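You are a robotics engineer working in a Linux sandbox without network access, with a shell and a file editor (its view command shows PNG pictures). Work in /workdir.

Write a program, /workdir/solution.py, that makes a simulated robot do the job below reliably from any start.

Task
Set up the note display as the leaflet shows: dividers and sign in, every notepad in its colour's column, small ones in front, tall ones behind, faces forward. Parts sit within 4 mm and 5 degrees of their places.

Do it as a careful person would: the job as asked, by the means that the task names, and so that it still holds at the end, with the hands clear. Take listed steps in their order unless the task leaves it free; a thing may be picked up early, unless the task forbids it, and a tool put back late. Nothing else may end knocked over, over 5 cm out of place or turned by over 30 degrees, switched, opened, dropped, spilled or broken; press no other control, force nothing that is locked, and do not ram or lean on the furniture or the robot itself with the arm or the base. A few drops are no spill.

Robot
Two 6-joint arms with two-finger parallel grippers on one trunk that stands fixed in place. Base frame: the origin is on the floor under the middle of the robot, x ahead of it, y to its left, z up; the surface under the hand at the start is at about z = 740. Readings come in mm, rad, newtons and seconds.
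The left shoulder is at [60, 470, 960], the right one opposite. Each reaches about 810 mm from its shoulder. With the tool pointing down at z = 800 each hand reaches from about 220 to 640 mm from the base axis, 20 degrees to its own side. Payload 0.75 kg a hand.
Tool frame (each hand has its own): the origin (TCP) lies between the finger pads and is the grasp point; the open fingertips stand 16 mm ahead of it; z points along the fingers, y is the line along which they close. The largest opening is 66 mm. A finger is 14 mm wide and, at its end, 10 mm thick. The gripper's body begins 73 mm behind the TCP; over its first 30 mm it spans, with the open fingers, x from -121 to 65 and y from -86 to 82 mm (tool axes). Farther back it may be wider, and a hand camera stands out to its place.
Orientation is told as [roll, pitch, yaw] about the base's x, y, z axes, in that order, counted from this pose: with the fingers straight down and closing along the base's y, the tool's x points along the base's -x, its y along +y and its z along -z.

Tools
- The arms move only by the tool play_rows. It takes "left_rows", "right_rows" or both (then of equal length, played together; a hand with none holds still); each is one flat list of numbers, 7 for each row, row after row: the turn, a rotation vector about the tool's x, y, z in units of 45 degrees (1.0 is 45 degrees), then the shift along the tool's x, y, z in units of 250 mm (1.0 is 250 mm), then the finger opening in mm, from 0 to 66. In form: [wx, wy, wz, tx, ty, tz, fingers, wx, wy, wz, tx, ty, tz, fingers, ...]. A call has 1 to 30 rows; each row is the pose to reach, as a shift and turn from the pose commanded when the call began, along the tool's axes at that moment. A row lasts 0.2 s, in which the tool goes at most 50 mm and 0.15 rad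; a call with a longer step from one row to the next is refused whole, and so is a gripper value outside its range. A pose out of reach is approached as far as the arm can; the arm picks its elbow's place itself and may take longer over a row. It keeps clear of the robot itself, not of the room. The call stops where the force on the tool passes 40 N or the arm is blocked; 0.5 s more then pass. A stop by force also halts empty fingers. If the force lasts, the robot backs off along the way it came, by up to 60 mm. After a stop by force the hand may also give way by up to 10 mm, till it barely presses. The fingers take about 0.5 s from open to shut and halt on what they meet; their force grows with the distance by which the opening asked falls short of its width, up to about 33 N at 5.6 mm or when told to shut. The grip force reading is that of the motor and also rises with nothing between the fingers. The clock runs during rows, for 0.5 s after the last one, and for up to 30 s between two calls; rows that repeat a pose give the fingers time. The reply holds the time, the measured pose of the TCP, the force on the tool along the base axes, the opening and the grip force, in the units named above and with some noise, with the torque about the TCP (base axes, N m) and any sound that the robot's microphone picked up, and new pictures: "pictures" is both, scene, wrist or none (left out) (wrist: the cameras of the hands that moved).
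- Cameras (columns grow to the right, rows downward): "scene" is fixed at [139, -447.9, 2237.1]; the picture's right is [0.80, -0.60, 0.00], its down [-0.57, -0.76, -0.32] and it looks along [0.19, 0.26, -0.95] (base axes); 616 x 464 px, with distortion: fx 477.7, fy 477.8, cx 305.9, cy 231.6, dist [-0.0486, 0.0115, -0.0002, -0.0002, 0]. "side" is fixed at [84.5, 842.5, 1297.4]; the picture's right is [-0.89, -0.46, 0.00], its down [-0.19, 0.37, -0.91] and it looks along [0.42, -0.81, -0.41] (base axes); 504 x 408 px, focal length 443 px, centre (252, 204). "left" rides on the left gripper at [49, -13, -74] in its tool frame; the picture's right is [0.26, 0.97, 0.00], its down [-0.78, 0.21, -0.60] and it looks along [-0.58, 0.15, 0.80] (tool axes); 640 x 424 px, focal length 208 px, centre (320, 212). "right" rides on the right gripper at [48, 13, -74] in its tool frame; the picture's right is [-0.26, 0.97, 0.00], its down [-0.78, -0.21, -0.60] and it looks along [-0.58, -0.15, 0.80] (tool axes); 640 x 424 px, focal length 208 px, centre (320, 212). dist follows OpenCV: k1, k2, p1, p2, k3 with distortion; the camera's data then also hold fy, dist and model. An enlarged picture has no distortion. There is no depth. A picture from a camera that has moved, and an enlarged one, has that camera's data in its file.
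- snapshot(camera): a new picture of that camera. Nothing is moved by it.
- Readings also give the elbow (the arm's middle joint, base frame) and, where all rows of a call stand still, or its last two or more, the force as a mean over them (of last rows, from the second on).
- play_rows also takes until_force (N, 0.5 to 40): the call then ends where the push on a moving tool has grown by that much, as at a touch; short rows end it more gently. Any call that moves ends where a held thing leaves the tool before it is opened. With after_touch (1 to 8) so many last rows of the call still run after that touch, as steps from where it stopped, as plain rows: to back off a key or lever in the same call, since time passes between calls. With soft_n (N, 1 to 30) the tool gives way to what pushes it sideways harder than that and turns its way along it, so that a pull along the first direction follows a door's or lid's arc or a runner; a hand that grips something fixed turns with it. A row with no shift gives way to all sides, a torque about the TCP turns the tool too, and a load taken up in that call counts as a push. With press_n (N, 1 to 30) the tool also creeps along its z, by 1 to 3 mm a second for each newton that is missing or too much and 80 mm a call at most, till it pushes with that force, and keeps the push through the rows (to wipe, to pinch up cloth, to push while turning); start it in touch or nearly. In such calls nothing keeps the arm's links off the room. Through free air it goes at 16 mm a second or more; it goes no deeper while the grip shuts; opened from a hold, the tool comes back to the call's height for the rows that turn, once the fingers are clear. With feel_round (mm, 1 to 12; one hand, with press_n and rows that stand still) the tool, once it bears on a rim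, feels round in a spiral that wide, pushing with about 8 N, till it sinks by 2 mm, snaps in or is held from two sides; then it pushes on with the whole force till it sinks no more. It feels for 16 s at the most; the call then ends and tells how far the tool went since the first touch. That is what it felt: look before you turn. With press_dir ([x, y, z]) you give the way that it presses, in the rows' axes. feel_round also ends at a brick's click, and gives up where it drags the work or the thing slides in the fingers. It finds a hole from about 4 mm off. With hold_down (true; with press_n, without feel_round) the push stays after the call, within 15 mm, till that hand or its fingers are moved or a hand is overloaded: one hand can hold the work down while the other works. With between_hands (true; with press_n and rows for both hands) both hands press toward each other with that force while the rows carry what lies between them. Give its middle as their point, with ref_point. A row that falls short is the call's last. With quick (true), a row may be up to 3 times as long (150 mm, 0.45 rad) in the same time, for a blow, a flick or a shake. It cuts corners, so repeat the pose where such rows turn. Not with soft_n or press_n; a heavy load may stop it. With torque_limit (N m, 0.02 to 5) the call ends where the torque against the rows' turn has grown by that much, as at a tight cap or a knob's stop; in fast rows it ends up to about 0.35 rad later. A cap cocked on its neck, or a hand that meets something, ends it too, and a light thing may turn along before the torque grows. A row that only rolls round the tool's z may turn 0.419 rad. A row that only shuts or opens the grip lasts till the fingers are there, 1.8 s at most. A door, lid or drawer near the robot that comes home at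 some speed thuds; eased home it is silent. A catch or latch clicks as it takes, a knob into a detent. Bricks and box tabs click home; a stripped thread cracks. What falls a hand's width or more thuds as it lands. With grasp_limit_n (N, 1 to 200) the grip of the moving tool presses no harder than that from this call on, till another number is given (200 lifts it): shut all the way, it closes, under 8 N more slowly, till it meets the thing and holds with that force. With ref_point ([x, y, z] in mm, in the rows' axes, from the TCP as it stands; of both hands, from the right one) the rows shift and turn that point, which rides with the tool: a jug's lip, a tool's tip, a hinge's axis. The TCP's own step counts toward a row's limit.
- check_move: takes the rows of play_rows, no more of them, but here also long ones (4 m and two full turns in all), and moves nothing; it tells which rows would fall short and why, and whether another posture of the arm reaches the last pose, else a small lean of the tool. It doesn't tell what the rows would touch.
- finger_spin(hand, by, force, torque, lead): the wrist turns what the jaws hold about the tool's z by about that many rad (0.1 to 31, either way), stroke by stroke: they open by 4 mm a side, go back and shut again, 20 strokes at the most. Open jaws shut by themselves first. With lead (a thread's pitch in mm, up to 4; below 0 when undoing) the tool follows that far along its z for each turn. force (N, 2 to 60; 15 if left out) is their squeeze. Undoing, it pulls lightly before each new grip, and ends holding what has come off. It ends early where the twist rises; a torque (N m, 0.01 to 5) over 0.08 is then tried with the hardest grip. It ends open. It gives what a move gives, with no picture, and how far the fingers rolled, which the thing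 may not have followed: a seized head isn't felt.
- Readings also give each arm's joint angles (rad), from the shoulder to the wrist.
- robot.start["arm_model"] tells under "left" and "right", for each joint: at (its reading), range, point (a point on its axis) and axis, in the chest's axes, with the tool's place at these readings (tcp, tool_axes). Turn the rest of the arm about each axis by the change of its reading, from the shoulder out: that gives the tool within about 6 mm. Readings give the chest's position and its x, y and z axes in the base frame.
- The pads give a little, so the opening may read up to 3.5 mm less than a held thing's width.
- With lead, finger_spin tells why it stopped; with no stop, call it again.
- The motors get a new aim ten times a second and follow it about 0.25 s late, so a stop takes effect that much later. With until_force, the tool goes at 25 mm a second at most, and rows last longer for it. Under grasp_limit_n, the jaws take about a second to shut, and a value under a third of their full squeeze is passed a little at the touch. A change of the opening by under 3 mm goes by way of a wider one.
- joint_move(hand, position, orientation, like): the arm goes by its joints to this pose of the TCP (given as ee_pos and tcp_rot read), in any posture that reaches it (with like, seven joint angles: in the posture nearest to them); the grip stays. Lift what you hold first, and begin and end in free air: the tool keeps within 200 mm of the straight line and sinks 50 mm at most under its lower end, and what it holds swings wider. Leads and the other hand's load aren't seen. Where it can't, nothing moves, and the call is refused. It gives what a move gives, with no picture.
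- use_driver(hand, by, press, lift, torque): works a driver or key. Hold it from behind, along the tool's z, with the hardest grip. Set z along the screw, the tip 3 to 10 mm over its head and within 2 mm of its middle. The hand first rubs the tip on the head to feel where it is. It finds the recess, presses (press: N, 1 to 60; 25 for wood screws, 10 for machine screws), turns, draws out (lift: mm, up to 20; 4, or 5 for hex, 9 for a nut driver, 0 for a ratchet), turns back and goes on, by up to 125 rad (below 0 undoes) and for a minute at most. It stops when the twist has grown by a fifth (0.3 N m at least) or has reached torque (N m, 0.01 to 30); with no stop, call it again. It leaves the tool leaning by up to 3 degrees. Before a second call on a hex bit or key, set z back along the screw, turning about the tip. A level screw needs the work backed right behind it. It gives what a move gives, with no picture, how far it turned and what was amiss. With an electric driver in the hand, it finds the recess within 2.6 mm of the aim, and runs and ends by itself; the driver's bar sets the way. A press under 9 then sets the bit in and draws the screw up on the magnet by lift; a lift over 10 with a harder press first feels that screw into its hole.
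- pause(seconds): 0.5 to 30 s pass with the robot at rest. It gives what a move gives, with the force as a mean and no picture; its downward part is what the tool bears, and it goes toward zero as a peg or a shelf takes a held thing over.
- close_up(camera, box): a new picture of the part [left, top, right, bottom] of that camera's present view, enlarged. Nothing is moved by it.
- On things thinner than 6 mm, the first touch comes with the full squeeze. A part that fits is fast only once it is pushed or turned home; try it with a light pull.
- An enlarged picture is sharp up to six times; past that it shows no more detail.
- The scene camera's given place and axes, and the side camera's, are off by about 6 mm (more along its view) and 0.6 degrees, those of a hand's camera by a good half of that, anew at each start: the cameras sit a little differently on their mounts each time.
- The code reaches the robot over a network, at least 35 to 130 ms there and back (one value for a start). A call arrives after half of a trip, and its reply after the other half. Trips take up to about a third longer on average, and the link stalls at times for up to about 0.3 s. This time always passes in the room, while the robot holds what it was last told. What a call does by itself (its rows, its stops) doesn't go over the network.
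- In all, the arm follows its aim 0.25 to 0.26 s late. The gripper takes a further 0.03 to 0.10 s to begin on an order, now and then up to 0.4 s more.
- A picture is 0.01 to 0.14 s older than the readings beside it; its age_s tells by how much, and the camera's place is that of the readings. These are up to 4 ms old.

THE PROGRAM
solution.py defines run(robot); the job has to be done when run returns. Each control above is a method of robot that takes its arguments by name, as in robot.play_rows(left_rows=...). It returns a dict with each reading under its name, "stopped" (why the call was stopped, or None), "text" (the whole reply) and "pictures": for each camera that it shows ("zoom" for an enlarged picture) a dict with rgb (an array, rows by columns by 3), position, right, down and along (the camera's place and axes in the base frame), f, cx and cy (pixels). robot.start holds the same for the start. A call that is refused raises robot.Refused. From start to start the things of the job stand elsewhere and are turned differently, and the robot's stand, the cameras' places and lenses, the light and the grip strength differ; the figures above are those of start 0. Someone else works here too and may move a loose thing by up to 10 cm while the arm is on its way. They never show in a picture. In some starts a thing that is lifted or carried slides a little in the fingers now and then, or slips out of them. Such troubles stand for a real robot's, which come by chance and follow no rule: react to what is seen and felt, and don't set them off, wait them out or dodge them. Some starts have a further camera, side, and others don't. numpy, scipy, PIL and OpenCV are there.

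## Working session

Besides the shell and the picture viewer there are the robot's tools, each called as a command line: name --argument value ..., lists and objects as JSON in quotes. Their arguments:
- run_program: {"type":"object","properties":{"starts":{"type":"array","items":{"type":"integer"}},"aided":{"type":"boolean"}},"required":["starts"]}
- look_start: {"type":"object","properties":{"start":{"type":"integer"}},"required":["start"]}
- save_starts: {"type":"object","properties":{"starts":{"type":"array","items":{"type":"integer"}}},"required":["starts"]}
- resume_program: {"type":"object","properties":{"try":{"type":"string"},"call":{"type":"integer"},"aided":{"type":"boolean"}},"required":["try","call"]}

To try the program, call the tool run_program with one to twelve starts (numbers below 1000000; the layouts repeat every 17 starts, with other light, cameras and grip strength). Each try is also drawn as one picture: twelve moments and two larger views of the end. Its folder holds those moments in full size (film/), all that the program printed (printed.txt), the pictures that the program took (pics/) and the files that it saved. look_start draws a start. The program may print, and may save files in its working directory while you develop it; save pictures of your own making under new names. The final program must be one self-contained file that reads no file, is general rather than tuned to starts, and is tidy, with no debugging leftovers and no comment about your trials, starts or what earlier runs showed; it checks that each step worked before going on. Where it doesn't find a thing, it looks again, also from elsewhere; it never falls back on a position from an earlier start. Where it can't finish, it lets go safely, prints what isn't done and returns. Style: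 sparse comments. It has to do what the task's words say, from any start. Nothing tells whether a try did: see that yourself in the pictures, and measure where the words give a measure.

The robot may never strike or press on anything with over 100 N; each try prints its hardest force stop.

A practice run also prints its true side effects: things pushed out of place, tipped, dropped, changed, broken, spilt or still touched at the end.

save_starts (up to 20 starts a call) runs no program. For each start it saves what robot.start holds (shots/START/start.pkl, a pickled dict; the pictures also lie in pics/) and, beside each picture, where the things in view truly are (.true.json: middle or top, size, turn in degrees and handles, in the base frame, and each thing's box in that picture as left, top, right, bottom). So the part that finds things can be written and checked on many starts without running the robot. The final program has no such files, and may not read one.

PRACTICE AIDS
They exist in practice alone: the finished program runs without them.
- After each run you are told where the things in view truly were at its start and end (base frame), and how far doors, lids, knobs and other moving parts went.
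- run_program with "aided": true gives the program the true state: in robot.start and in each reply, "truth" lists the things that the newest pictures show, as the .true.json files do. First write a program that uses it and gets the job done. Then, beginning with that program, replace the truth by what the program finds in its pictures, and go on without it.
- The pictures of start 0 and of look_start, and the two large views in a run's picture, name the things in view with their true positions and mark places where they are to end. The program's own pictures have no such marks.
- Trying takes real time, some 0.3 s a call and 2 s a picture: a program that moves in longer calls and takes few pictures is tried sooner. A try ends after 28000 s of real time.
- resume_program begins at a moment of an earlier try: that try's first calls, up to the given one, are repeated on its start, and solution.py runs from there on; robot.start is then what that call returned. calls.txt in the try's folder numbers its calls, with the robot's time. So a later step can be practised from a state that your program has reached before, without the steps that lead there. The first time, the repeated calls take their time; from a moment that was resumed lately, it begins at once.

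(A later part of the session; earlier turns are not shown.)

```bash
cd /workdir; cat src/f_world.py src/g_plan.py
```

```text
# ---------------------------------------------------------------- the table and what stands on it

class Trouble(Exception):
    pass


class Part(Node):
    def __init__(self, kind, rack, x):
        super().__init__(shift(x, 0, 6), rack, SHAPES[kind])
        self.kind, self.rack, self.home, self.goal, self.placed = kind, rack, self.T, None, False

    def __str__(self):
        return f'{self.colour} {self.kind} notepad' if self.kind in ROWS else self.kind


def corners(xs, ys, zs):
    return np.array(list(itertools.product(xs, ys, zs)), float)


def hue_cost(rgb, colour):
    seen, meant = np.log(np.asarray(rgb, float) + 5) @ CHROMA, np.log(PAINT[colour]) @ CHROMA
    return norm(seen - meant)


def match_colours(samples):
    """The order of the four colours that suits these four samples best, whatever the colour of the light."""
    seen = np.log(np.array(samples, float) + 5) @ CHROMA
    meant = np.log([PAINT[c] for c in COLOURS]) @ CHROMA
    seen, meant = seen - seen.mean(0), meant - meant.mean(0)
    rated = sorted((-(seen * meant[list(p)]).sum() / (norm(seen) * norm(meant) + 1e-9), p) for p in itertools.permutations(range(4)))
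    return [COLOURS[i] for i in rated[0][1]], -rated[0][0]


class World:
    def __init__(self, robot):
        self.robot = robot
        self.arms = self.left, self.right = Arm(robot, 'left'), Arm(robot, 'right')
        self.display = Node(np.eye(4), None, SHAPES['display'])
        self.racks, self.parts = [], []
        pads = [(kind, x) for kind, x in zip(np.repeat(['small', 'square', 'tall'], 2), range(-100, 101, 40))]
        for name, content in (('pad rack', pads), ('pad rack', pads), ('divider rack', [('divider', x) for x in (-30, 0, 30)]),
                              ('sign rack', [('sign', 0)])):
            self.racks.append(Node(np.eye(4), None, SHAPES[name]))
            self.parts += [Part(str(kind), self.racks[-1], x) for kind, x in content]
        self.room = [Node(np.eye(4), self.display, shape) for shape in ROOM]
        self.scene = Node(np.eye(4))

    def things(self):
        return [self.display] + self.racks + self.parts

    def group(self, root):
        return [node for node in self.things() if node.under(root)]

    def bodies(self):
        return self.things() + self.left.bodies + self.right.bodies

    def park_pose(self, arm):
        return shift(130, -200 * arm.side, 1100) @ turn(z=60 * arm.side) @ pose(DOWN)

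    def scene_view(self):
        picture = self.robot.snapshot(camera='scene')['pictures']['scene']
        if not self.scene.T[:3, 3].any():
            self.scene.T = camera_pose(picture)
        return View(picture, self.scene)

    def find(self, wide, root, view, xs, ys, yaws):
        """Finds a thing in a view; failing that, in new pictures of the patches around."""
        bodies = self.group(root)
        score, best = comb(view, root, bodies, xs, ys, yaws), root.T
        for dx, dy in ((0, 0), (0, 1), (0, -1), (-1, 0), (1, 0)):
            if score > .6:
                break
            at = np.add(xs, dx * 130), np.add(ys, dy * 130)
            again = close_view(self.robot, 'scene', wide, corners(at[0] + [-110, 110], at[1] + [-110, 110], (TABLE, TABLE + 120)))
            rating = comb(again, root, bodies, *at, yaws, count=8)
            if rating > score + .03:
                score, best, view = rating, root.T, again
        root.T = best
        if score < .42:
            raise Trouble('a rack or the display was not found')
        return view

    def survey(self):
        for arm in self.arms:
            arm.jump(self.park_pose(arm))
        wide = self.scene_view()

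        def patch(xs, ys):
            return close_view(self.robot, 'scene', wide, corners(xs, ys, (TABLE, TABLE + 120)))

        views = [self.find(wide, self.display, patch((320, 660), (-400, 120)), (380, 600), (-260, 20), range(-9, 10, 3))]
        x, y = self.display.T[:2, 3]
        left, right = patch((x - 210, x + 150), (y + 170, y + 500)), patch((x - 210, x + 180), (y - 530, y - 170))
        for rack, view, xs, ys, yaws in zip(self.racks, (left, right, right, left),
                                            ((-160, 60), (-160, 60), (-190, 150), (-160, 80)),
                                            ((220, 320), (-320, -220), (-490, -320), (320, 490)),
                                            (range(-12, 13, 3), range(-12, 13, 3), range(-142, -37, 4), range(45, 136, 3))):
            views.append(self.find(wide, rack, view, np.add(xs, x), np.add(ys, y), yaws))
        self.name_colours(views[1:3])
        for root in [self.display] + self.racks:
            eye, p = self.scene.T[:3, 3], root.T[:3, 3]
            root.T = shift(*(p + (p - eye) * (TABLE - p[2]) / (p[2] - eye[2]))) @ turn(z=rotvec(root.T)[2] / DEG)
        free = [(self.scene, spread(.7, (7, 7, 12)))] + [(root, spread((0, 0, 3), (20, 20, 0))) for root in [self.display] + self.racks]
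        fit = Fit(list(dict.fromkeys(views)), self.things(), free).refine((5, 4, 3), 7.)
        trace('survey', fit.score, [round(fit.share.get(r, 0), 2) for r in [self.display] + self.racks], self.display.T[:3, 3], fit.d[:6], [p.colour for p in self.parts[:12]])  # dev

    def assign(self, columns):
        """Gives each part its place and lists them in the leaflet's order."""
        order = []
        dividers = sorted((p for p in self.parts if p.kind == 'divider'), key=lambda p: -p.world()[1, 3])
        for part, y in zip(dividers, (PITCH, 0, -PITCH)):
            part.goal = Node(shift(-.6, y, 10.2) @ turn(z=-90), self.display)
            order.append(part)
        for kind, (x, z) in ROWS.items():
            for k, colour in enumerate(columns):
                part = next(p for p in self.parts if (p.kind, p.colour) == (kind, colour))
                part.goal = Node(shift(x, (1.5 - k) * PITCH - .3 * np.sign(1.5 - k) * (k in (0, 3)), z), self.display)
                order.append(part)
        self.parts[-1].goal = Node(shift(77.1, 0, 150), self.display)
        return order + self.parts[-1:]

    def name_colours(self, views):
        for kind in ROWS:
            pads, samples = [p for p in self.parts if p.kind == kind], []
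            for pad in pads:
                view, top = views[self.racks.index(pad.rack)], HEIGHTS[kind][0]
                spots = np.vstack([corners((-3, -1), range(-32, 33, 4), [top]), corners([-4.7], range(-32, 33, 8), range(25, int(top), 5))])
                px = view.pixel(apply(pad.world(), spots))
                depth, body, solid, normal = cast(self.scene.T[:3, 3], view.rays(px), self.group(pad.rack))
                rgb = view.colours(px[(body == self.group(pad.rack).index(pad)) & (solid == 0)] if (solid == 0).sum() > 9 else px)
                samples.append(np.median(rgb[np.argsort(-rgb.max(1))[:max(8, len(rgb) // 2)]], 0))
            colours, rating = match_colours(samples)
            trace('colours', kind, colours, rating)  # dev
            for pad, colour in zip(pads, colours):
                pad.colour = colour

    def calibrate(self, arm):
        """Finds from the fingers in its pictures how the hand's camera sits on its mount."""
        doubt = spread(.6, 4.)
        for opening in (66, 24):
            if arm.grip != opening:
                arm.squeeze(opening)
            view = arm.view()
            fit = Fit([view], arm.bodies, [(arm.camera, doubt)]).search()
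            fit.views = [view, arm.view(apply(arm.tool.T, corners((-15, 15), (-opening / 2 - 18, opening / 2 + 18), (-20, 22))))]
            doubt = fit.refine((3, 3)).spread_of(arm.camera) * 1.5
            trace('mount', arm.hand, fit.score, deg(arm.camera.T), overlay('mount', fit.views[1], arm.bodies))  # dev

    def look(self, arm, free=(), close=None, search=False):
        """Fits the hand's true pose, the racks and the free parts to a new picture."""
        views = [arm.view()]
        doubt, before = arm.doubt(), arm.tool.T
        racks = [(rack, spread((0, 0, .3), (.8, .8, 0))) for rack in self.racks]
        fit = Fit(views, self.bodies(), [(arm.tool, doubt)] + list(free) + racks, self.things())
        if search or norm(doubt[:3]) > 2 * DEG or fit.refine((7, 4), 7.).score < .55:
            fit.set(fit.d * 0)
            fit.search()
        if close is not None:
            views.append(arm.view(close()))
        fit.refine((4, 3) if close else (3,))
        if fit.score > .4:
            arm.learn(fit.spread_of(arm.tool))
        else:
            fit.set(fit.d * 0)
        trace('  look', arm.hand, fit.score, deg(inv(before) @ arm.tool.T), [(round(fit.share.get(n, 0), 2), deg(inv(T) @ n.T).round(1).tolist()) for (n, L), T in zip(free, fit.rest[1:])], overlay(arm.hand, views[-1], self.bodies(), self.things()))  # dev
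        return fit


# ---------------------------------------------------------------- choosing the grasps

class Grasp:
    """The fingertips' place on a part, and the tool's tilt in the part's plane (above 0 it points along +y)."""

    def __init__(self, arm, part, tip, tilt, side, thick, flip=False, cost=0.):
        self.arm, self.thick, self.tilt, self.flip = arm, thick, tilt, flip
        self.T = shift(*tip) @ turn(x=tilt * side) @ turn(z=side * (-90 if flip else 90)) @ pose(DOWN) @ shift(z=-16)
        self.opening = thick + (14 if thick < 2 else 11)
        self.cost = cost + .5 * (tilt / 60) ** 2 + .5 * flip + .4 * (self.T[1, 3] / (.7 * part.shape.hi[1])) ** 2

    def __str__(self):  # dev
        return f'{self.arm.hand} tilt {self.tilt} flip {self.flip} thick {self.thick} at {self.T[:3, 3].round()}'  # dev


def grasps(arm, part):
    side, found = arm.side, []
    if part.kind == 'divider':
        for tilt, (y, z) in itertools.product((15, 25, 35, 45, 55), ((8, 77), (-12, 63))):
            found.append(Grasp(arm, part, (0, y, z), tilt, 1, 4.8, cost=.3 * (y < 0)))
    elif part.kind == 'sign':
        for tilt, y in itertools.product(range(10, 61, 10), (0, 25, 50)):
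            found.append(Grasp(arm, part, (0, -side * y, 60), tilt, side, 4.))
    else:
        block, top = HEIGHTS[part.kind]
        x = part.shape.solids[1].points[:, 0].mean()
        for tilt, y, flip in itertools.product(range(0, 61, 10), (-10, 0, 10, 20), (False, True)):
            if tilt <= 20 or not flip:
                z = max(block + 6 + 4 * np.sin(tilt * DEG), top - 8 - 18 * np.cos(tilt * DEG))
                found.append(Grasp(arm, part, (x, -side * y, z), tilt, side, .5, flip))
        for tilt, y in itertools.product(range(20, 61, 10), (8, 16, 22)):
            found.append(Grasp(arm, part, (0, -side * y, block - 17), tilt, side, 9.3, cost=.1))
    return found


def tight(room, wanted=9.):
    return np.inf if room < 0 else 6 * (max(0, wanted - room) / wanted) ** 2


class Planner:
    def __init__(self, world):
        self.world = world

    def obstacles(self, part):
        return [node for node in self.world.things() if node is not part] + self.world.room

    def cost(self, grasp, part, W, lift):
        """How awkward it is to hold the part so at this pose and straight above it."""
        arm, T = grasp.arm, W @ grasp.T
        stretch = max(arm.joints.stretch(raised(T, h)) for h in (0, lift))
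        if stretch > 597:
            return np.inf
        hand = arm.ghost(T, grasp.opening)
        room = min(clearance(hand, self.obstacles(part), 10), clearance(hand[:1], [Node(W, None, part.shape)], 10) + 6)
        return tight(room) + (max(0, stretch - 555) / 20) ** 2

    def reaches(self, grasp, W, lift):
        return all(grasp.arm.best_posture(raised(W @ grasp.T, h)) is not None for h in (0, lift))

    def endings(self, grasp, part):
        """The least cost of letting go at the part's place, and the pose for it in the place's frame."""
        options = []
        for height, lean, cost in ((1.5, 0, 0), (4, 0, .4), (7, 0, 1.2), (4, -2, 1.5), (7, -2, 2.3)):
            if not options or min(options)[0] > cost:
                E = shift(z=height) @ turn(y=lean * (part.kind in ROWS))
                options.append((cost + self.cost(grasp, part, part.goal.world() @ E, MOUTHS[part.kind][0] + 10), height, lean, E))
        best = min(options, key=lambda o: o[:3])
        return best[0], best[3]

    def meeting(self, part, give, take):
        """The cost of passing the part on between these grasps, and its pose for that."""
        a, b = give.arm.ghost(give.T, give.opening + 6), take.arm.ghost(take.T, take.opening + 6)
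        cost = tight(clearance(a, b, 24) - 6, 18.)
        if not np.isfinite(cost):
            return cost, None
        D, options = self.world.display.T, []
        for x, y, z in itertools.product((-135, -100), (-60, -20, 20), (150, 190)):
            W = pose(D[:3, :3], (D[0, 3] + x, y, TABLE + z + 75 - part.shape.hi[2] * .7))
            stretch = max(g.arm.joints.stretch(W @ g.T) for g in (give, take))
            options.append(((max(0, stretch - 520) / 30) ** 2 + (z > 150) * .3 + (x < -100) * .1, len(options), W))
        for extra, i, W in sorted(options)[:6]:
            bodies = [Node(W, None, part.shape)] + [n for g in (give, take) for n in g.arm.ghost(W @ g.T, g.opening)]
            if clearance(bodies, self.obstacles(part)) > 20 and all(self.reaches(g, W @ g.T @ shift(z=-55) @ inv(g.T), 0)
                                                                    and self.reaches(g, W, 0) for g in (give, take)):
                return cost + extra, W
        return np.inf, None

    def plan(self, part):
        """The grasp to pick with, the one to put with, the pose of letting go, and that of passing on if they differ."""
        W, goal, picks, puts = part.world(), part.goal.world(), [], []
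        for grasp in [g for arm in self.world.arms for g in grasps(arm, part)]:
            picks.append((grasp.cost + self.cost(grasp, part, W, 50), grasp))
            cost, E = self.endings(grasp, part)
            puts.append((grasp.cost + cost, grasp, E))
        direct = [(a + b - g.cost, g, g, E) for (a, g), (b, same, E) in zip(picks, puts)]
        passed = [(a + b + 3, g, h, E) for a, g in picks for b, h, E in puts if g.arm is not h.arm and np.isfinite(a + b)]
        best, known = (np.inf,), {}
        for cost, give, take, E in sorted(direct + passed, key=lambda o: o[0]):
            if cost >= best[0]:
                break
            if give is not take and clearance(give.arm.ghost(give.T, give.opening), take.arm.ghost(take.T, take.opening), 8) < 8:
                continue
            for key, arguments in (((give, 0), (give, W, 50)), ((take, 1), (take, goal @ E, MOUTHS[part.kind][0] + 10))):
                if key not in known:
                    known[key] = self.reaches(*arguments)
            if known[give, 0] and known[take, 1]:
                extra, spot = (0, None) if give is take else self.meeting(part, give, take)
                if cost + extra < best[0]:
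                    best = cost + extra, give, take, E, spot
        if len(best) == 1:
            raise Trouble(f'no grasp found for the {part}')
        trace('PLAN', part, best[0], '|', best[1], '|', best[2] if best[4] is not None else '', '|', deg(best[3])[[1, 5]], best[4][:3, 3] if best[4] is not None else '')  # dev
        return best[1:]

    def route(self, arm, T):
        """Postures that take the hand, with what it holds, through free air to this pose."""
        goal = arm.best_posture(T)
        if goal is None:
            goal = arm.posture(T)
        other = self.world.left if arm is self.world.right else self.world.right
        obstacles = self.obstacles(arm.held) + other.bodies

        def room(q):
            hand = arm.ghost(arm.true_pose(q), arm.grip if arm.held is None else arm.opening)
            return clearance(hand + ([Node(arm.held.T, hand[0], arm.held.shape)] if arm.held else []), obstacles)

        def lifted(q, height):
            T = raised(arm.true_pose(q), height)
            out = apply(T, arm.joints.wrist) - arm.joints.shoulder
            return arm.posture(shift(*(-out[:2] * max(0, norm(out) - 585) / norm(out[:2]) * 1.1)) @ T, q)

        ends, best = (room(arm.q), room(goal)), (-np.inf, None)
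        for up, down in ((0, 0), (0, 40), (40, 40), (80, 40), (40, 80), (90, 90), (140, 90), (90, 140), (160, 160)):
            path = arm.swing(*[lifted(q, h) for q, h in ((arm.q, up), (goal, down)) if h], goal)
            dense = np.array([np.interp(np.arange(0, len(path) - 1, .5), np.arange(len(path)), a) for a in path.T]).T
            spare = np.inf
            for q in dense:
                away = [np.abs(q - end).max() * 60 for end in (arm.q, goal)]
                spare = min(spare, room(q) - min(22, *np.add(ends, away) - 2))
                if spare < min(best[0], 0):
                    break
            if spare > best[0]:
                best = spare, path
            if spare >= 0:
                break
        trace('  route', arm.hand, up, down, best[0], len(best[1]), np.array(ends))  # dev
        return best[1]
```

```bash
cd /workdir; cat src/h_job.py src/y_dev.py; cat sim.py
```

```text
# ---------------------------------------------------------------- the job

def around(part, low, high, margin=14):
    ys = part.shape.lo[1] - 6, part.shape.hi[1] + 6
    return lambda: apply(part.world(), corners((-margin, margin), ys, (low, high)))


class Job:
    def __init__(self, robot):
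        self.world = World(robot)
        self.planner = Planner(self.world)

    def travel(self, arm, T):
        if not arm.follow(self.planner.route(arm, T)):
            raise Trouble('the arm was stopped on its way')

    def rest(self, arm):
        T = shift(270, -270 * arm.side, 1060) @ turn(x=25 * arm.side) @ turn(z=90 * arm.side) @ pose(DOWN)
        if norm(gap(arm.tool.T, T)[3:]) > 30:
            self.travel(arm, T)

    def make_way(self, arm, T):
        """Sends the other hand away if it is near this pose."""
        for other in self.world.arms:
            if other is not arm and other.held is None and norm(gap(other.tool.T, T)[3:]) < 380:
                self.rest(other)

    def look_at_held(self, arm, doubt=1., low=-20, high=None):
        part = arm.held
        grip = inv(part.T)[:3, 3]
        before = part.T
        close = around(part, low, part.shape.hi[2] if high is None else high)
        fit = self.world.look(arm, [(part, spread(np.multiply((1.5, 1, 1), doubt), np.multiply((.7, 1.3, 1.3), doubt), grip))], close)
        if fit.share.get(part, 0) < .45:
            part.T = before
            fit = self.world.look(arm, [(part, spread((10, 1.5, 1.5), (1, 6, 6), grip))], close, search=True)
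            if fit.share.get(part, 0) < .4:
                raise Trouble(f'the {part} is not in the hand')

    def close_in(self, arm, part, grasp, back, doubt):
        """Brings the open fingers from a little way off to their place on the part, and shuts them."""
        def goal(distance=0):
            return shift(*back * distance) @ part.world() @ grasp.T

        arm.grip = grasp.opening
        self.travel(arm, goal(55))
        for _ in range(3):
            before = inv(arm.tool.T) @ goal()
            fit = self.world.look(arm, [(part, doubt)], around(part, 15, part.shape.hi[2]))
            if fit.share.get(part, 0) < .42:
                raise Trouble(f'the {part} is not where it was')
            change = gap(before, inv(arm.tool.T) @ goal())
            arm.line(goal(36))
            if norm(change[3:]) < 3 and norm(change[:3]) < 2 * DEG:
                break
        arm.settle(goal(36), (0, 0, 16), (1.5, 2, 4), 1.5, 2)
        arm.line(goal(2), step=12)
        arm.settle(goal(), (0, 0, 10), (1.2, 1.2, 1.3) if part.kind == 'divider' else (1.2, 2, 1.3), 1.2, 3)
        arm.squeeze(0)
        trace('CLOSED', part, arm.opening, deg(inv(goal()) @ arm.tool.T))  # dev
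        if abs(arm.opening - grasp.thick) > 1.8:
            raise Trouble(f'the fingers did not shut on the {part} as they should')
        part.parent, part.T, arm.held = arm.tool, blend(inv(arm.tool.T) @ part.world(), inv(grasp.T), .5), part

    def pick(self, part, grasp):
        arm = grasp.arm
        self.make_way(arm, part.world() @ grasp.T)
        self.close_in(arm, part, grasp, UP, spread((.4, 1.5, .7), (1.5, 1.5, .3)))
        arm.line(raised(arm.tool.T, 14), raised(arm.tool.T, 42), step=10)
        self.look_at_held(arm, 1.5)
        trace('INHAND', deg(grasp.T @ part.T))  # dev

    def pass_on(self, part, give, take, spot):
        giver, taker = give.arm, take.arm
        self.make_way(giver, spot @ give.T)
        self.travel(giver, spot @ inv(part.T))
        self.look_at_held(giver)
        self.close_in(taker, part, take, -(part.world() @ take.T)[:3, 2], spread(1.5, 3., take.T[:3, 3]))
        giver.held = None
        giver.squeeze(give.opening + 6)
        giver.line(giver.tool.T @ shift(z=-75), step=15)
        self.look_at_held(taker, 1.5)
        trace('INHAND', deg(take.T @ part.T))  # dev
        self.rest(giver)

    def put(self, part, grasp, E):
        arm, (first, last) = grasp.arm, MOUTHS[part.kind]
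        forward = turn(z=90) if part.kind == 'divider' else np.eye(4)

        def goal(height, x=0., y=0.):
            return part.goal.world() @ forward @ shift(x, y, height - E[2, 3]) @ inv(forward) @ E @ inv(part.T)

        def off():
            return apply(inv(part.goal.world() @ forward), part.world()[:3, 3])

        def edge(y=0):
            return apply(part.T, (0, y, 0))

        def descend(height, x, within, y=0., point=0, degrees=.7):
            arm.nudge(goal(height, x, y), edge(point), within, degrees, touching=True)
            trace('  DOWN', height, deg(inv(part.goal.world() @ forward) @ part.world() @ forward))  # dev
            return off()[2] < height + 3.5

        self.make_way(arm, goal(0))
        self.travel(arm, goal(first + 18, -5))
        self.look_at_held(arm, 1, -40, 50)
        if part.kind in ROWS:
            arm.settle(goal(first + 6, -4), edge(), (2, .8, 3), .8)
            self.look_at_held(arm, .5, -40, 50)
            arm.settle(goal(first + 6, -4), edge(), (2, .8, 3), .8)
            arm.line(goal(last + 7, -3), step=10, touching=True)
            stages = [(last, .3, (.7, 1.2, 2.5), 0)]
        elif part.kind == 'divider':
            stages = [(first, -3, (1.5, .3, 2.5), 50), (58.8, -3, (1.5, .5, 3), 10), (38.9, -3, (1.5, .5, 3), -30), (last, 0, (.6, .5, 3), -60)]
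        else:
            stages = [(first, 0, (.4, .6, 2.5), 0)]
        for rim, x, within, point in stages:
            degrees = {'divider': (.7, .7, .3), 'sign': (.5, .7, .2)}.get(part.kind, .7)
            for attempt in range(6):
                if off()[2] > rim + 9:
                    arm.line(goal(rim + 5, x), step=8, touching=True)
                arm.settle(goal(rim + 4, x), edge(point), within, degrees, 2, touching=rim < first)
                self.look_at_held(arm, .5, -25, 35)
                arm.settle(goal(rim + 4, x), edge(point), within, degrees, 4, touching=rim < first)
                if descend(rim - 7, x, within, 0, point, degrees):
                    break
                self.look_at_held(arm, 1, -25, 35)
                trace('BLOCKED', rim, deg(inv(part.goal.world() @ forward) @ part.world() @ forward))  # dev
                arm.line(goal(rim + 5, x), step=8, touching=True)
            else:
                raise Trouble(f'the {part} does not go in')
        descend(E[2, 3], 0, (1, 1, 2))
        self.look_at_held(arm, 1, 0, 70)
        trace('RELEASE', deg(inv(part.goal.world()) @ part.world()))  # dev
        arm.squeeze(grasp.opening)
        arm.held, part.parent, part.T = None, part.goal, np.eye(4)
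        arm.line(raised(arm.tool.T, 45), step=12)
        fit = self.world.look(arm, [(part, spread((1, 3, 1), (1.5, 1.5, 3)))], around(part, 0, part.shape.hi[2]))
        trace('PLACED', part, fit.share.get(part, 0), deg(part.T))  # dev
        part.placed = True

    def do(self, part):
        give, take, E, spot = self.planner.plan(part)
        self.pick(part, give)
        if spot is not None:
            self.pass_on(part, give, take, spot)
        self.put(part, take, E)

    def run(self):
        world = self.world
        world.survey()
        for arm in world.arms:
            world.calibrate(arm)
        for part in world.assign(COLOURS):
            self.do(part)
            trace('clock', world.robot.pause(seconds=.5)['clock'], 'cpu', time.process_time())  # dev
        for arm in world.arms:
            self.rest(arm)


def run(robot):
    try:
        Job(robot).run()
    except Trouble as trouble:
        print('Not done:', trouble)
    finally:  # dev
        pickle.dump(MOVES, open('moves.pkl', 'wb'))  # dev


import time, pickle, os
np.set_printoptions(suppress=True, linewidth=200)
T00 = time.process_time()
LOGF = open('trace.txt', 'w') if os.path.basename(os.getcwd()) != 'workdir' else None
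def trace(*a):
    a = [str(x).replace("np.float64", "") if isinstance(x, list) else x for x in a]
    print(file=LOGF, flush=True, *[np.round(x, 1).tolist() if isinstance(x, np.ndarray) else round(float(x), 2) if isinstance(x, (float, np.floating)) else x for x in a])
def deg(T):
    return untwist(T) * np.repeat([1 / DEG, 1], 3)
SHOT = [0]
def overlay(tag, view, bodies, only=None, sc=1.5):
    im = (255 * (np.clip(view.image[:, :, ::-1], 0, 255) / 255) ** .7).astype(np.uint8); im = cv2.resize(im, None, fx=sc, fy=sc, interpolation=cv2.INTER_CUBIC)
    m = Marks(view, bodies, 5, only)
    if len(m.px):
        o, w = m.edges(3); ok = ((np.abs(o) < 1.2) & (w > .1)).any(1)
        for p, k in zip(m.px, ok): cv2.circle(im, tuple(int(v) for v in np.round(((p + .5) * sc - .5) * 16)), 14, (0, 255, 0) if k else (0, 0, 255), -1, cv2.LINE_AA, 4)
    SHOT[0] += 1; os.makedirs('ov', exist_ok=True); cv2.putText(im, '%d %s' % (SHOT[0], tag), (5, 18), 0, .6, (0, 255, 255), 1, cv2.LINE_AA)
    cv2.imwrite('ov/%03d.jpg' % SHOT[0], im)
    return SHOT[0]
MOVES = []
"""offline: a World built from truth, for planner tests"""
import sys; sys.path.insert(0,'/workdir')
import json,glob
for f in ('a_geom','b_model','c_vision','d_kin','e_arm','f_world','g_plan','y_dev'): exec(open(f'/workdir/src/{f}.py').read())
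src=open('/workdir/dev.py').read(); exec(src[src.index('def truth'):src.index('def world')])
def make(st):
    class R: start=pickle.load(open(f'/workdir/shots/{st%17}/start.pkl','rb'))
    w=World(R); tr=truth(st); D=pickle.load(open('/workdir/D.pkl','rb'))[st%17]
    w.display.T=shift(round((D[0,3]-25)/50)*50+25,round((D[1,3]+90)/50)*50-90,740)
    for r,n in zip(w.racks,'LRVS'): r.T=tr[n]
    for p,c in zip(w.parts,'pink blue green yellow blue pink yellow green pink blue green yellow'.split()): p.colour=c
    return w
if __name__=='__main__':
  for st in map(int,sys.argv[1:]):
    w=make(st); P=Planner(w); print('start',st,w.display.T[:2,3])
    for part in w.assign(COLOURS):
        t=time.time()
        try: P.plan(part)
        except Trouble as e: print('TROUBLE',e)
        part.parent,part.T=part.goal,np.eye(4)
        if time.time()-t>3: print('   slow',round(time.time()-t,1))
```

```bash
cd /workdir; ls runs/011*; cat runs/011_start0/trace.txt; cat runs/011_start5/trace.txt | cut -c1-220
```

```text
runs/011_start0:
calls.txt
film
film.png
moves.pkl
ov
pics
printed.txt
solution.py
trace.txt

runs/011_start5:
calls.txt
film
film.png
moves.pkl
ov
pics
printed.txt
solution.py
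trace.txt
colours tall ['blue', 'pink', 'green', 'yellow'] 1.0
colours square ['green', 'yellow', 'pink', 'blue'] 1.0
colours small ['pink', 'blue', 'yellow', 'green'] 0.88
survey 0.8 [(0.81), (0.8), (0.58), (0.68), (0.83)] [533.4, -82.0, 740.0] [-0.6, 0.0, -0.1, -0.0, -0.7, -0.2] ['pink', 'blue', 'green', 'yellow', 'blue', 'pink', 'yellow', 'green', 'pink', 'blue', 'green', 'yellow']
mount left 0.83 [-31.8, -24.9, 72.3, 44.7, -14.5, -69.3] 1
mount left 0.83 [-32.2, -25.0, 72.2, 45.1, -14.9, -68.9] 2
mount right 0.86 [-26.5, -34.3, 100.6, 49.6, 13.9, -74.5] 3
mount right 0.84 [-26.7, -34.8, 100.5, 50.1, 14.3, -73.8] 4
colours tall ['blue', 'pink', 'green', 'yellow'] 1.0
colours square ['green', 'yellow', 'pink', 'blue'] 0.97
colours small ['pink', 'blue', 'yellow', 'green'] 0.98
survey 0.72 [(0.83), (0.55), (0.69), (0.67), (0.25)] [423.7, -141.7, 740.0] [0.4, 0.2, -0.2, -0.3, 0.4, 0.3] ['pink', 'blue', 'green', 'yellow', 'blue', 'pink', 'yellow', 'green', 'pink', 'blue', 'green', 'yellow']
mount left 0.86 [-32.1, -24.6, 72.0, 46.9, -12.0, -69.4] 1
mount left 0.87 [-32.5, -24.9, 71.9, 47.3, -12.2, -68.8] 2
mount right 0.85 [-26.7, -33.8, 100.6, 44.0, 13.1, -69.6] 3
mount right 0.86 [-27.0, -34.2, 100.5, 44.4, 13.2, -69.1] 4
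PLAN divider 0.75 | right tilt 25 flip False thick 4.8 at [ 0.  1. 92.] |  | [0.0, 1.5] 
  route right 0 40 3.0 20 [25.0, 25.0]
  look right 0.78 [0.7, 0.5, 0.1, 7.4, -0.7, -2.7] [((0.74), [0.0, 0.3, 0.2, -0.4, 0.5, 0.1])] 5
  look right 0.75 [-0.1, -0.1, -0.0, -0.1, 0.3, 0.1] [((0.7), [0.0, -0.1, 0.1, 0.0, -0.4, 0.0])] 6
  settled 0 [-0.1, -0.3, 0.0, -0.4, 0.1, 0.5]
  settled 1 [0.0, -0.2, 0.0, 0.4, -1.0, 0.9]
CLOSED divider 4.4 [0.2, 0.2, -0.3, 1.0, 0.6, 0.9]
  look right 0.78 [0.1, -0.0, -0.1, -0.2, 0.2, -0.9] [((0.81), [-0.4, -0.1, -0.1, -0.0, -0.7, 0.1])] 7
INHAND [-0.3, 0.0, -0.3, 0.1, -0.3, 0.7]
  route right 160 160 -11.32 27 [21.5, 6.0]
  look right 0.76 [-1.2, -0.4, 0.6, 4.4, 7.8, -1.3] [((0.79), [0.4, -0.0, 0.0, -0.0, 0.6, 0.3])] 8
  settled 0 [0.0, -0.2, 0.2, 0.5, 0.0, -0.4]
  look right 0.78 [-0.0, 0.0, 0.0, -0.6, 0.3, -0.3] [((0.79), [-0.1, -0.1, -0.2, -0.5, 0.2, -0.6])] 9
  settled 3 [0.3, -0.3, 0.0, 0.0, -0.2, 1.1]
  DOWN 76.4 [-0.8, 0.5, 0.1, -3.2, -0.5, 76.9]
  settled 2 [0.2, -0.1, -0.3, 0.2, 0.1, 1.0]
  look right 0.76 [0.1, -0.0, -0.0, -0.4, 0.1, 0.4] [((0.78), [-0.1, 0.1, 0.1, -0.3, -0.0, -0.2])] 10
  settled 1 [-0.1, -0.0, -0.1, -0.8, 0.0, 2.4]
  DOWN 51.8 [-0.3, 0.1, -0.1, -1.5, -0.2, 51.7]
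  settled 0 [0.1, 0.1, 0.1, -0.6, 0.2, -1.8]
  look right 0.77 [-0.1, 0.2, 0.0, 0.5, 0.1, 0.1] [((0.77), [0.1, -0.0, 0.1, -0.1, 0.2, -0.1])] 11
  settled 0 [0.0, -0.0, -0.1, -0.0, -0.0, -1.5]
  DOWN 31.9 [-0.6, 0.3, 0.1, -5.2, -0.2, 29.6]
  settled 2 [0.6, 0.7, -0.0, -0.5, -0.3, 1.0]
  look right 0.77 [-0.1, 0.0, -0.0, -0.1, -0.4, -0.6] [((0.79), [0.0, -0.1, 0.0, 0.1, 0.1, -0.0])] 12
  settled 4 [0.7, 0.5, 0.1, 0.2, 0.0, 2.4]
  DOWN 14.5 [-0.8, -0.3, -0.0, -0.3, -0.2, 15.7]
  DOWN 1.5 [0.2, -0.2, -0.0, 0.6, 1.0, 5.2]
  look right 0.76 [-0.1, -0.0, -0.1, 0.0, 0.3, -0.0] [((0.81), [0.1, -0.1, 0.2, 0.2, 0.2, -0.0])] 13
RELEASE [0.4, 0.2, 0.3, -1.3, 0.8, 5.1]
  look right 0.78 [0.0, 0.1, -0.0, -0.2, -0.3, -0.5] [((0.84), [0.6, -0.2, -0.0, -0.1, -1.3, 1.2])] 14
PLACED divider 0.84 [0.6, -0.2, -0.0, -0.1, -1.3, 1.2]
clock 69.6 cpu 23.13
PLAN divider 0.75 | right tilt 25 flip False thick 4.8 at [ 0.  1. 92.] |  | [0.0, 1.5] 
  route right 80 40 3.0 24 [22.6, 25.0]
  look right 0.75 [0.1, -0.0, 0.0, 0.2, -0.5, -0.1] [((0.75), [0.0, 0.2, 0.1, -0.1, 0.3, 0.1])] 15
  settled 0 [0.0, 0.2, 0.1, 0.3, -0.6, -1.4]
  settled 2 [-0.3, 0.4, 0.1, -0.4, 0.2, 1.2]
CLOSED divider 4.1 [-0.1, -0.7, 0.1, -1.0, -0.4, 1.5]
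  look right 0.77 [0.1, -0.0, -0.3, -1.2, 0.1, -0.6] [((0.81), [-0.3, 0.1, -0.2, 0.1, -0.7, 0.2])] 16
INHAND [-0.7, -0.0, -0.1, 0.1, -2.1, 0.7]
  route right 160 160 -10.18 24 [20.8, 6.0]
  look right 0.77 [-0.0, 0.1, 0.1, -0.2, -0.0, 0.2] [((0.79), [0.2, -0.0, -0.0, 0.0, 0.3, 0.3])] 17
  settled 2 [0.0, -0.5, 0.2, 1.1, 0.8, 1.8]
  look right 0.77 [-0.1, -0.1, -0.1, -0.0, -0.2, -0.6] [((0.82), [0.0, -0.0, -0.0, -0.0, 0.0, 0.1])] 18
  settled 4 [-0.2, 0.1, -0.0, -0.5, -0.0, -1.1]
  DOWN 76.4 [-0.2, 0.4, 0.1, -3.0, 0.3, 76.9]
  settled 0 [0.1, -0.4, -0.1, 0.4, -0.3, -0.1]
  look right 0.79 [0.0, -0.0, 0.1, 0.2, 0.0, 0.2] [((0.81), [-0.0, -0.0, -0.1, 0.0, -0.1, 0.1])] 19
  settled 0 [0.1, -0.4, 0.1, 0.6, -0.3, 0.1]
  DOWN 51.8 [-0.1, 0.4, -0.2, -3.4, 0.1, 52.0]
  settled 0 [0.1, -0.4, 0.1, 0.8, -0.4, -0.3]
  look right 0.77 [-0.0, 0.1, -0.1, 0.1, -0.0, 0.5] [((0.79), [-0.0, -0.0, -0.1, 0.1, -0.1, 0.1])] 20
  settled 0 [0.2, -0.6, 0.1, 1.0, -0.3, 0.0]
  DOWN 31.9 [-0.9, 0.7, -0.0, -5.3, -0.9, 30.3]
  settled 2 [1.0, 0.1, 0.1, 1.0, 0.7, 0.3]
  look right 0.77 [0.1, 0.1, 0.0, -0.3, 0.1, 0.0] [((0.79), [-0.1, 0.2, -0.1, -0.3, -0.2, 0.1])] 21
  settled 4 [0.8, -0.0, 0.1, 0.8, 0.7, 0.6]
  DOWN 14.5 [-0.8, 0.0, -0.4, -0.0, -0.5, 17.4]
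  DOWN 1.5 [-0.4, 0.0, -0.2, -0.8, -0.5, 0.9]
  look right 0.76 [-0.1, 0.0, -0.1, -0.4, 0.2, -0.1] [((0.81), [-0.4, -0.1, -0.1, -0.0, -0.9, 0.4])] 22
RELEASE [-0.4, -0.5, -0.2, 0.2, -1.4, 1.6]
  look right 0.78 [-0.0, 0.0, -0.0, -0.3, -0.3, -0.1] [((0.85), [0.5, -0.1, 0.0, 0.6, -1.4, 0.7])] 23
PLACED divider 0.85 [0.5, -0.1, 0.0, 0.6, -1.4, 0.7]
clock 120.9 cpu 33.76
PLAN divider 0.03 | right tilt 15 flip False thick 4.8 at [ 0.  4. 92.] |  | [0.0, 1.5] 
  route right 160 160 -4.5 22 [15.2, 15.0]
  look right 0.74 [-0.1, 0.0, 0.1, 0.3, -0.8, -0.1] [((0.76), [-0.0, 0.5, 0.1, -0.4, 1.0, 0.1])] 24
  settled 0 [-0.0, -0.0, -0.1, -1.4, -1.1, 0.0]
  settled 0 [-0.1, 0.1, -0.2, 0.2, 0.2, -1.1]
CLOSED divider 4.2 [-0.0, -0.1, 0.0, -0.1, -0.7, -0.4]
  look right 0.8 [-0.2, 0.0, 0.0, 0.0, -0.4, -0.4] [((0.85), [0.4, -0.1, -0.2, 0.3, 1.0, -0.7])] 25
INHAND [0.3, -0.1, -0.2, 0.0, 1.0, -0.9]
  route right 160 160 -11.54 22 [12.7, 6.0]
  look right 0.74 [0.2, -0.0, 0.1, -0.4, -0.5, -0.6] [((0.85), [0.2, -0.1, 0.0, 0.1, 0.2, 0.1])] 26
  settled 2 [0.4, 0.1, -0.3, -0.0, 1.1, 1.8]
  look right 0.76 [0.0, -0.0, -0.1, 0.2, -0.1, -0.3] [((0.84), [0.0, -0.0, -0.0, 0.0, -0.0, 0.0])] 27
  settled 4 [-0.1, 0.6, 0.5, -2.3, -0.0, 2.2]
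  DOWN 76.4 [-0.3, 0.2, -0.1, -2.7, 0.0, 77.6]
  settled 0 [-0.1, 0.1, 0.1, -0.5, 0.0, -1.5]
  look right 0.77 [0.1, 0.1, 0.1, 0.0, 0.4, 0.2] [((0.84), [-0.1, 0.2, 0.1, -0.2, -0.1, 0.1])] 28
  settled 1 [-0.1, -0.0, 0.1, -0.2, -0.2, 0.0]
  DOWN 51.8 [-0.3, 0.6, -0.0, -3.5, -0.0, 52.5]
  settled 0 [-0.3, -0.2, -0.0, -0.0, -0.4, -0.8]
  look right 0.75 [-0.0, -0.1, 0.1, -0.3, 0.5, -0.0] [((0.84), [0.0, -0.0, 0.0, 0.1, 0.0, 0.0])] 29
  settled 4 [-0.0, -0.3, -0.1, 0.9, -0.5, 1.9]
  DOWN 31.9 [-0.4, 0.5, 0.0, -3.6, 0.6, 31.8]
  settled 2 [-0.2, -0.2, -0.0, 1.5, -0.8, -0.4]
  look right 0.77 [-0.0, 0.1, -0.1, 0.3, -0.1, -0.3] [((0.84), [0.0, 0.0, -0.0, -0.0, 0.0, 0.0])] 30
  settled 4 [0.1, -0.0, 0.1, 1.3, -0.6, 0.6]
  DOWN 14.5 [-0.3, 0.5, -0.2, -2.2, 0.3, 14.3]
  DOWN 1.5 [0.1, 0.1, -0.0, -1.0, 0.8, 1.7]
  look right 0.77 [-0.1, 0.1, -0.1, 0.6, 0.2, -0.2] [((0.85), [-0.0, 0.0, -0.0, 0.0, -0.0, 0.0])] 31
RELEASE [-0.1, 0.2, 0.1, -1.1, -1.7, 1.7]
  look right 0.66 [-0.2, -0.2, -0.1, -0.4, -0.3, -1.2] [((0.82), [0.6, 0.0, 0.2, -0.2, -0.9, 0.9])] 32
PLACED divider 0.82 [0.6, 0.0, 0.2, -0.2, -0.9, 0.9]
clock 174.2 cpu 44.9
PLAN yellow tall notepad 0.49 | right tilt 40 flip False thick 0.5 at [  5. -20. 123.] |  | [0.0, 1.5] 
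  route right 90 90 3.0 34 [18.9, 24.0]
  look right 0.68 [-0.5, 1.0, 0.4, 3.9, -2.2, 0.2] [((0.76), [-0.0, 0.2, 0.1, -0.3, 0.4, 0.1])] 33
  look right 0.7 [-0.1, 0.1, -0.1, -0.5, -0.1, 0.6] [((0.78), [0.1, 0.0, -0.0, -0.1, 0.2, -0.0])] 34
  settled 0 [-0.1, 0.1, 0.0, -0.9, -1.4, 1.2]
  settled 1 [-0.3, 0.1, 0.2, 0.1, 0.7, 0.5]
CLOSED yellow tall notepad 0.0 [0.3, -0.3, 0.1, 1.1, -0.0, 0.2]
  look right 0.69 [0.0, 0.2, -0.2, -0.5, 0.1, -1.0] [((0.8), [-0.3, -0.2, -0.2, 0.7, 0.3, -0.4])] 35
INHAND [-0.4, -0.1, -0.1, 0.4, 0.4, 0.0]
  route right 160 160 3.0 26 [23.9, 15.3]
  look right 0.62 [0.4, 0.2, 0.3, 1.3, -0.3, -0.9] [((0.81), [0.1, -0.1, -0.0, 0.2, 0.7, -0.3])] 36
  settled 1 [0.4, -0.2, 0.2, -0.4, 0.6, 1.0]
  look right 0.64 [0.4, -0.1, -0.1, -0.1, 0.5, -1.1] [((0.81), [0.0, 0.0, 0.0, -0.0, 0.2, -0.1])] 37
  settled 2 [0.1, -0.2, -0.1, 0.3, -0.7, 2.3]
  settled 2 [-0.2, 0.2, 0.1, 0.8, -0.6, 1.9]
  look right 0.66 [-0.1, -0.3, 0.1, 0.4, 0.0, -0.6] [((0.81), [-0.0, 0.0, 0.0, -0.1, 0.0, -0.1])] 38
  settled 4 [-0.3, 0.1, 0.0, -0.5, 1.2, 3.4]
  DOWN 12 [0.5, 0.0, 0.1, 1.1, 0.5, 12.9]
  DOWN 1.5 [0.2, 0.4, 0.4, 0.3, 0.1, 1.2]
  look right 0.64 [-0.3, -0.1, 0.0, 0.6, -0.7, 0.2] [((0.81), [-0.1, -0.0, 0.0, 0.0, -0.2, -0.0])] 39
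RELEASE [0.2, 0.6, 0.6, 0.5, -0.3, 0.7]
  look right 0.73 [-0.2, 0.1, -0.1, -0.4, -0.4, 0.4] [((0.78), [0.1, 0.0, 0.6, 0.5, -0.6, 0.1])] 40
PLACED yellow tall notepad 0.78 [0.1, 0.0, 0.6, 0.5, -0.6, 0.1]
clock 222.1 cpu 56.68
PLAN blue tall notepad 4.62 | left tilt 60 flip False thick 0.5 at [  5.  24. 123.] | right tilt 40 flip False thick 0.5 at [  5. -30. 123.] | [0.0, 1.5] [323.7, -60.0, 872.4]
  route right 0 0 3.0 13 [20.8, 25.0]
  route left 0 0 3.0 26 [25.0, 25.0]
  look left 0.73 [0.8, 4.3, 1.2, 9.8, -7.5, 8.7] [((0.81), [-0.4, 0.1, -0.0, -0.2, -0.5, 0.1])] 41
  look left 0.73 [0.2, -0.4, -0.0, 0.4, -0.2, -0.5] [((0.82), [0.1, -0.2, -0.1, 0.4, -0.3, -0.1])] 42
  settled 0 [0.2, 0.1, -0.1, 0.1, 1.6, 0.3]
  settled 2 [0.1, 0.0, -0.3, -0.2, -0.6, 0.5]
CLOSED blue tall notepad 0.2 [-0.2, -0.4, -0.2, 0.4, 0.1, -0.4]
  look left 0.72 [-0.2, 0.3, 0.3, -0.5, -0.3, 0.0] [((0.81), [-0.3, 0.0, 0.3, 0.5, -0.7, 0.6])] 43
INHAND [-0.1, -0.0, 0.2, 0.5, -0.6, 0.6]
  route left 80 40 1.45 15 [25.0, 25.0]
  look left 0.73 [0.2, -0.2, -0.5, -3.3, -6.9, -1.2] [((0.8), [-0.1, -0.1, -0.0, 0.1, -0.4, -0.2])] 44
  route right 0 0 3.0 8 [25.0, 18.7]
  look right 0.7 [0.4, 0.2, 0.2, -4.5, -0.3, 1.4] [((0.77), [1.5, -0.1, 0.2, 0.1, 9.2, -0.2])] 45
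  look right 0.7 [0.0, -0.0, 0.1, 0.3, 0.8, 0.1] [((0.78), [-0.2, 0.0, 0.1, -0.3, 0.7, -1.7])] 46
  settled 0 [-0.1, 0.1, 0.3, -0.6, -0.4, 0.3]
  settled 1 [-0.3, -0.0, -0.1, -0.2, -0.5, -0.6]
CLOSED blue tall notepad 0.3 [-0.1, -0.7, -0.2, -1.9, -0.1, 0.7]
  look right 0.7 [0.1, -0.1, -0.1, -0.2, -1.4, -0.5] [((0.78), [-0.5, -0.2, 0.2, 0.5, -1.9, -2.5])] 47
INHAND [-0.9, -0.2, 0.1, 0.5, -3.5, -2.9]
  route left 0 0 3.0 11 [25.0, 25.0]
  route right 160 160 -1.44 7 [25.0, 9.3]
  look right 0.67 [0.0, 0.3, 0.1, -2.5, -0.5, 1.6] [((0.78), [-0.7, -0.0, -0.1, 0.1, -0.9, -0.5])] 48
  settled 4 [-0.1, 0.3, -0.1, -0.0, -0.2, 2.1]
  look right 0.66 [-0.0, 0.1, 0.1, -0.3, 0.5, 0.2] [((0.78), [-0.1, 0.0, -0.0, -0.0, -0.3, -0.1])] 49
  settled 0 [0.1, 0.1, -0.0, 0.7, -0.2, 2.2]
  settled 2 [-3.5, 1.2, 1.0, 1.4, -19.6, -37.5]
  look right 0.62 [0.2, 0.0, -0.0, -0.0, 0.2, 0.0] [((0.46), [-0.3, 0.0, 0.5, -0.4, -0.9, -0.1])] 50
  settled 4 [-4.2, 0.6, 1.0, 3.4, -20.1, -36.4]
  DOWN 12 [4.4, -1.0, -0.4, -3.6, 21.2, 58.6]
  look right 0.62 [0.2, 0.2, -0.1, -0.7, 0.8, -0.5] [((0.61), [-2.6, 1.4, -1.6, -2.9, -7.1, -1.0])] 51
BLOCKED 19 [1.7, 0.2, -2.1, -6.9, 14.0, 57.7]
  settled 2 [-3.9, 0.6, 1.0, 2.0, -21.8, -35.1]
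  look right 0.55 [0.2, 0.1, -0.0, -0.2, 0.8, -0.3] [((0.14), [-0.0, 0.5, 0.4, -1.5, -0.0, 0.0])] 52
  look right 0.68 [-0.1, 0.7, 0.5, -0.9, -0.3, 0.2] [((0.74), [-6.6, 3.2, -1.2, -7.4, -16.3, 1.9])] 53
  settled 4 [-4.5, 0.2, 0.9, 8.1, -22.2, -37.0]
  DOWN 12 [4.9, -0.4, -0.9, -7.9, 24.4, 59.1]
  look right 0.63 [0.2, -0.3, 0.2, 0.6, -1.3, 1.1] [((0.52), [-2.2, 1.1, 0.7, -3.1, -5.8, -1.1])] 54
BLOCKED 19 [3.1, 0.8, -0.4, -9.7, 20.2, 56.7]
  settled 2 [-3.5, -0.6, 0.6, 7.9, -22.3, -33.8]
  look right 0.64 [0.1, 0.0, 0.1, -0.2, 0.3, -0.0] [((0.56), [-0.3, 0.8, 0.3, -2.0, -0.9, 0.1])] 55
  settled 4 [-4.2, -1.2, 0.4, 11.9, -23.8, -33.7]
  DOWN 12 [4.4, 0.5, -0.2, -9.9, 25.0, 56.1]
  look right 0.64 [-0.2, 0.1, 0.1, -0.3, -0.4, 1.2] [((0.61), [-1.5, 0.4, 0.0, -0.8, -4.0, -0.3])] 56
BLOCKED 19 [2.8, 1.2, -0.1, -10.6, 22.0, 55.2]
  settled 2 [-3.7, -1.1, 0.7, 10.0, -23.4, -32.7]
  look right 0.65 [-0.1, 0.1, 0.1, -0.4, -0.1, 0.4] [((0.62), [-0.2, 0.4, -0.1, -0.8, -0.6, 0.2])] 57
  settled 4 [-4.3, -1.1, 0.2, 11.7, -25.1, -32.9]
  DOWN 12 [4.5, 0.6, 0.3, -11.8, 26.9, 54.9]
  look right 0.64 [0.0, 0.1, -0.0, 0.0, 0.0, 0.8] [((0.65), [-1.5, 0.7, -0.7, -0.5, -4.2, -0.2])] 58
BLOCKED 19 [3.0, 1.2, -0.4, -12.2, 23.3, 53.9]
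  settled 2 [-3.7, -1.0, 0.6, 10.1, -24.9, -31.5]
  look right 0.62 [-0.0, -0.0, -0.0, 0.0, -0.1, -0.1] [((0.57), [-0.1, 0.8, -0.0, -2.0, -0.4, 0.3])] 59
  settled 4 [-4.3, -1.3, 0.1, 13.3, -26.4, -31.5]
  DOWN 12 [4.6, 0.9, 0.1, -12.7, 27.6, 53.9]
  look right 0.65 [0.1, -0.2, -0.1, 0.2, 0.2, -0.6] [((0.7), [-0.8, 0.6, -0.4, -0.7, -3.0, 0.4])] 60
BLOCKED 19 [4.0, 1.4, -0.3, -13.4, 24.3, 54.2]
  settled 2 [-3.9, -1.1, 0.3, 10.6, -25.9, -31.1]
  look right 0.63 [-0.1, -0.1, -0.0, 0.3, -0.0, -0.0] [((0.59), [-0.0, 0.4, -0.3, -1.1, -0.0, 0.2])] 61
  settled 4 [-4.2, -1.4, -0.1, 15.9, -26.2, -31.0]
  DOWN 12 [4.5, 0.9, 0.3, -15.9, 27.6, 53.3]
  look right 0.64 [-0.0, -0.1, -0.1, 0.4, 0.0, -0.7] [((0.69), [-0.8, -0.3, 0.1, 1.2, -2.1, 0.5])] 62
BLOCKED 19 [3.8, 0.5, 0.5, -14.6, 24.8, 53.6]
```

```bash
cd /workdir; cat mont.py; python3 mont.py v/m.png 2 0.7 runs/011_start5/ov/{045,048,049,050}.jpg; ls runs/011_start5/film
```

```text
import sys, cv2, numpy as np, os
def mont(files,out,cols=2,scale=1.0,label=True):
    ims=[cv2.imread(f) if isinstance(f,str) else f for f in files]
    ims=[cv2.resize(i,None,fx=scale,fy=scale,interpolation=cv2.INTER_AREA if scale<1 else cv2.INTER_CUBIC) if scale!=1 else i for i in ims]
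    H=max(i.shape[0] for i in ims);W=max(i.shape[1] for i in ims)
    rows=(len(ims)+cols-1)//cols
    g=np.zeros((rows*H,cols*W,3),np.uint8)
    for k,i in enumerate(ims):
        r,c=divmod(k,cols); g[r*H:r*H+i.shape[0],c*W:c*W+i.shape[1]]=i
        if label and isinstance(files[k],str): cv2.putText(g,os.path.basename(files[k])[:-4],(c*W+3,r*H+14),0,0.45,(0,255,255),1)
    cv2.imwrite(out,g)
if __name__=='__main__':
    mont(sys.argv[4:],sys.argv[1],int(sys.argv[2]),float(sys.argv[3]))
00_0s.png
01_21s.png
02_50s.png
03_66s.png
04_97s.png
05_118s.png
06_157s.png
07_194s.png
08_244s.png
09_288s.png
10_356s.png
11_404s.png
```

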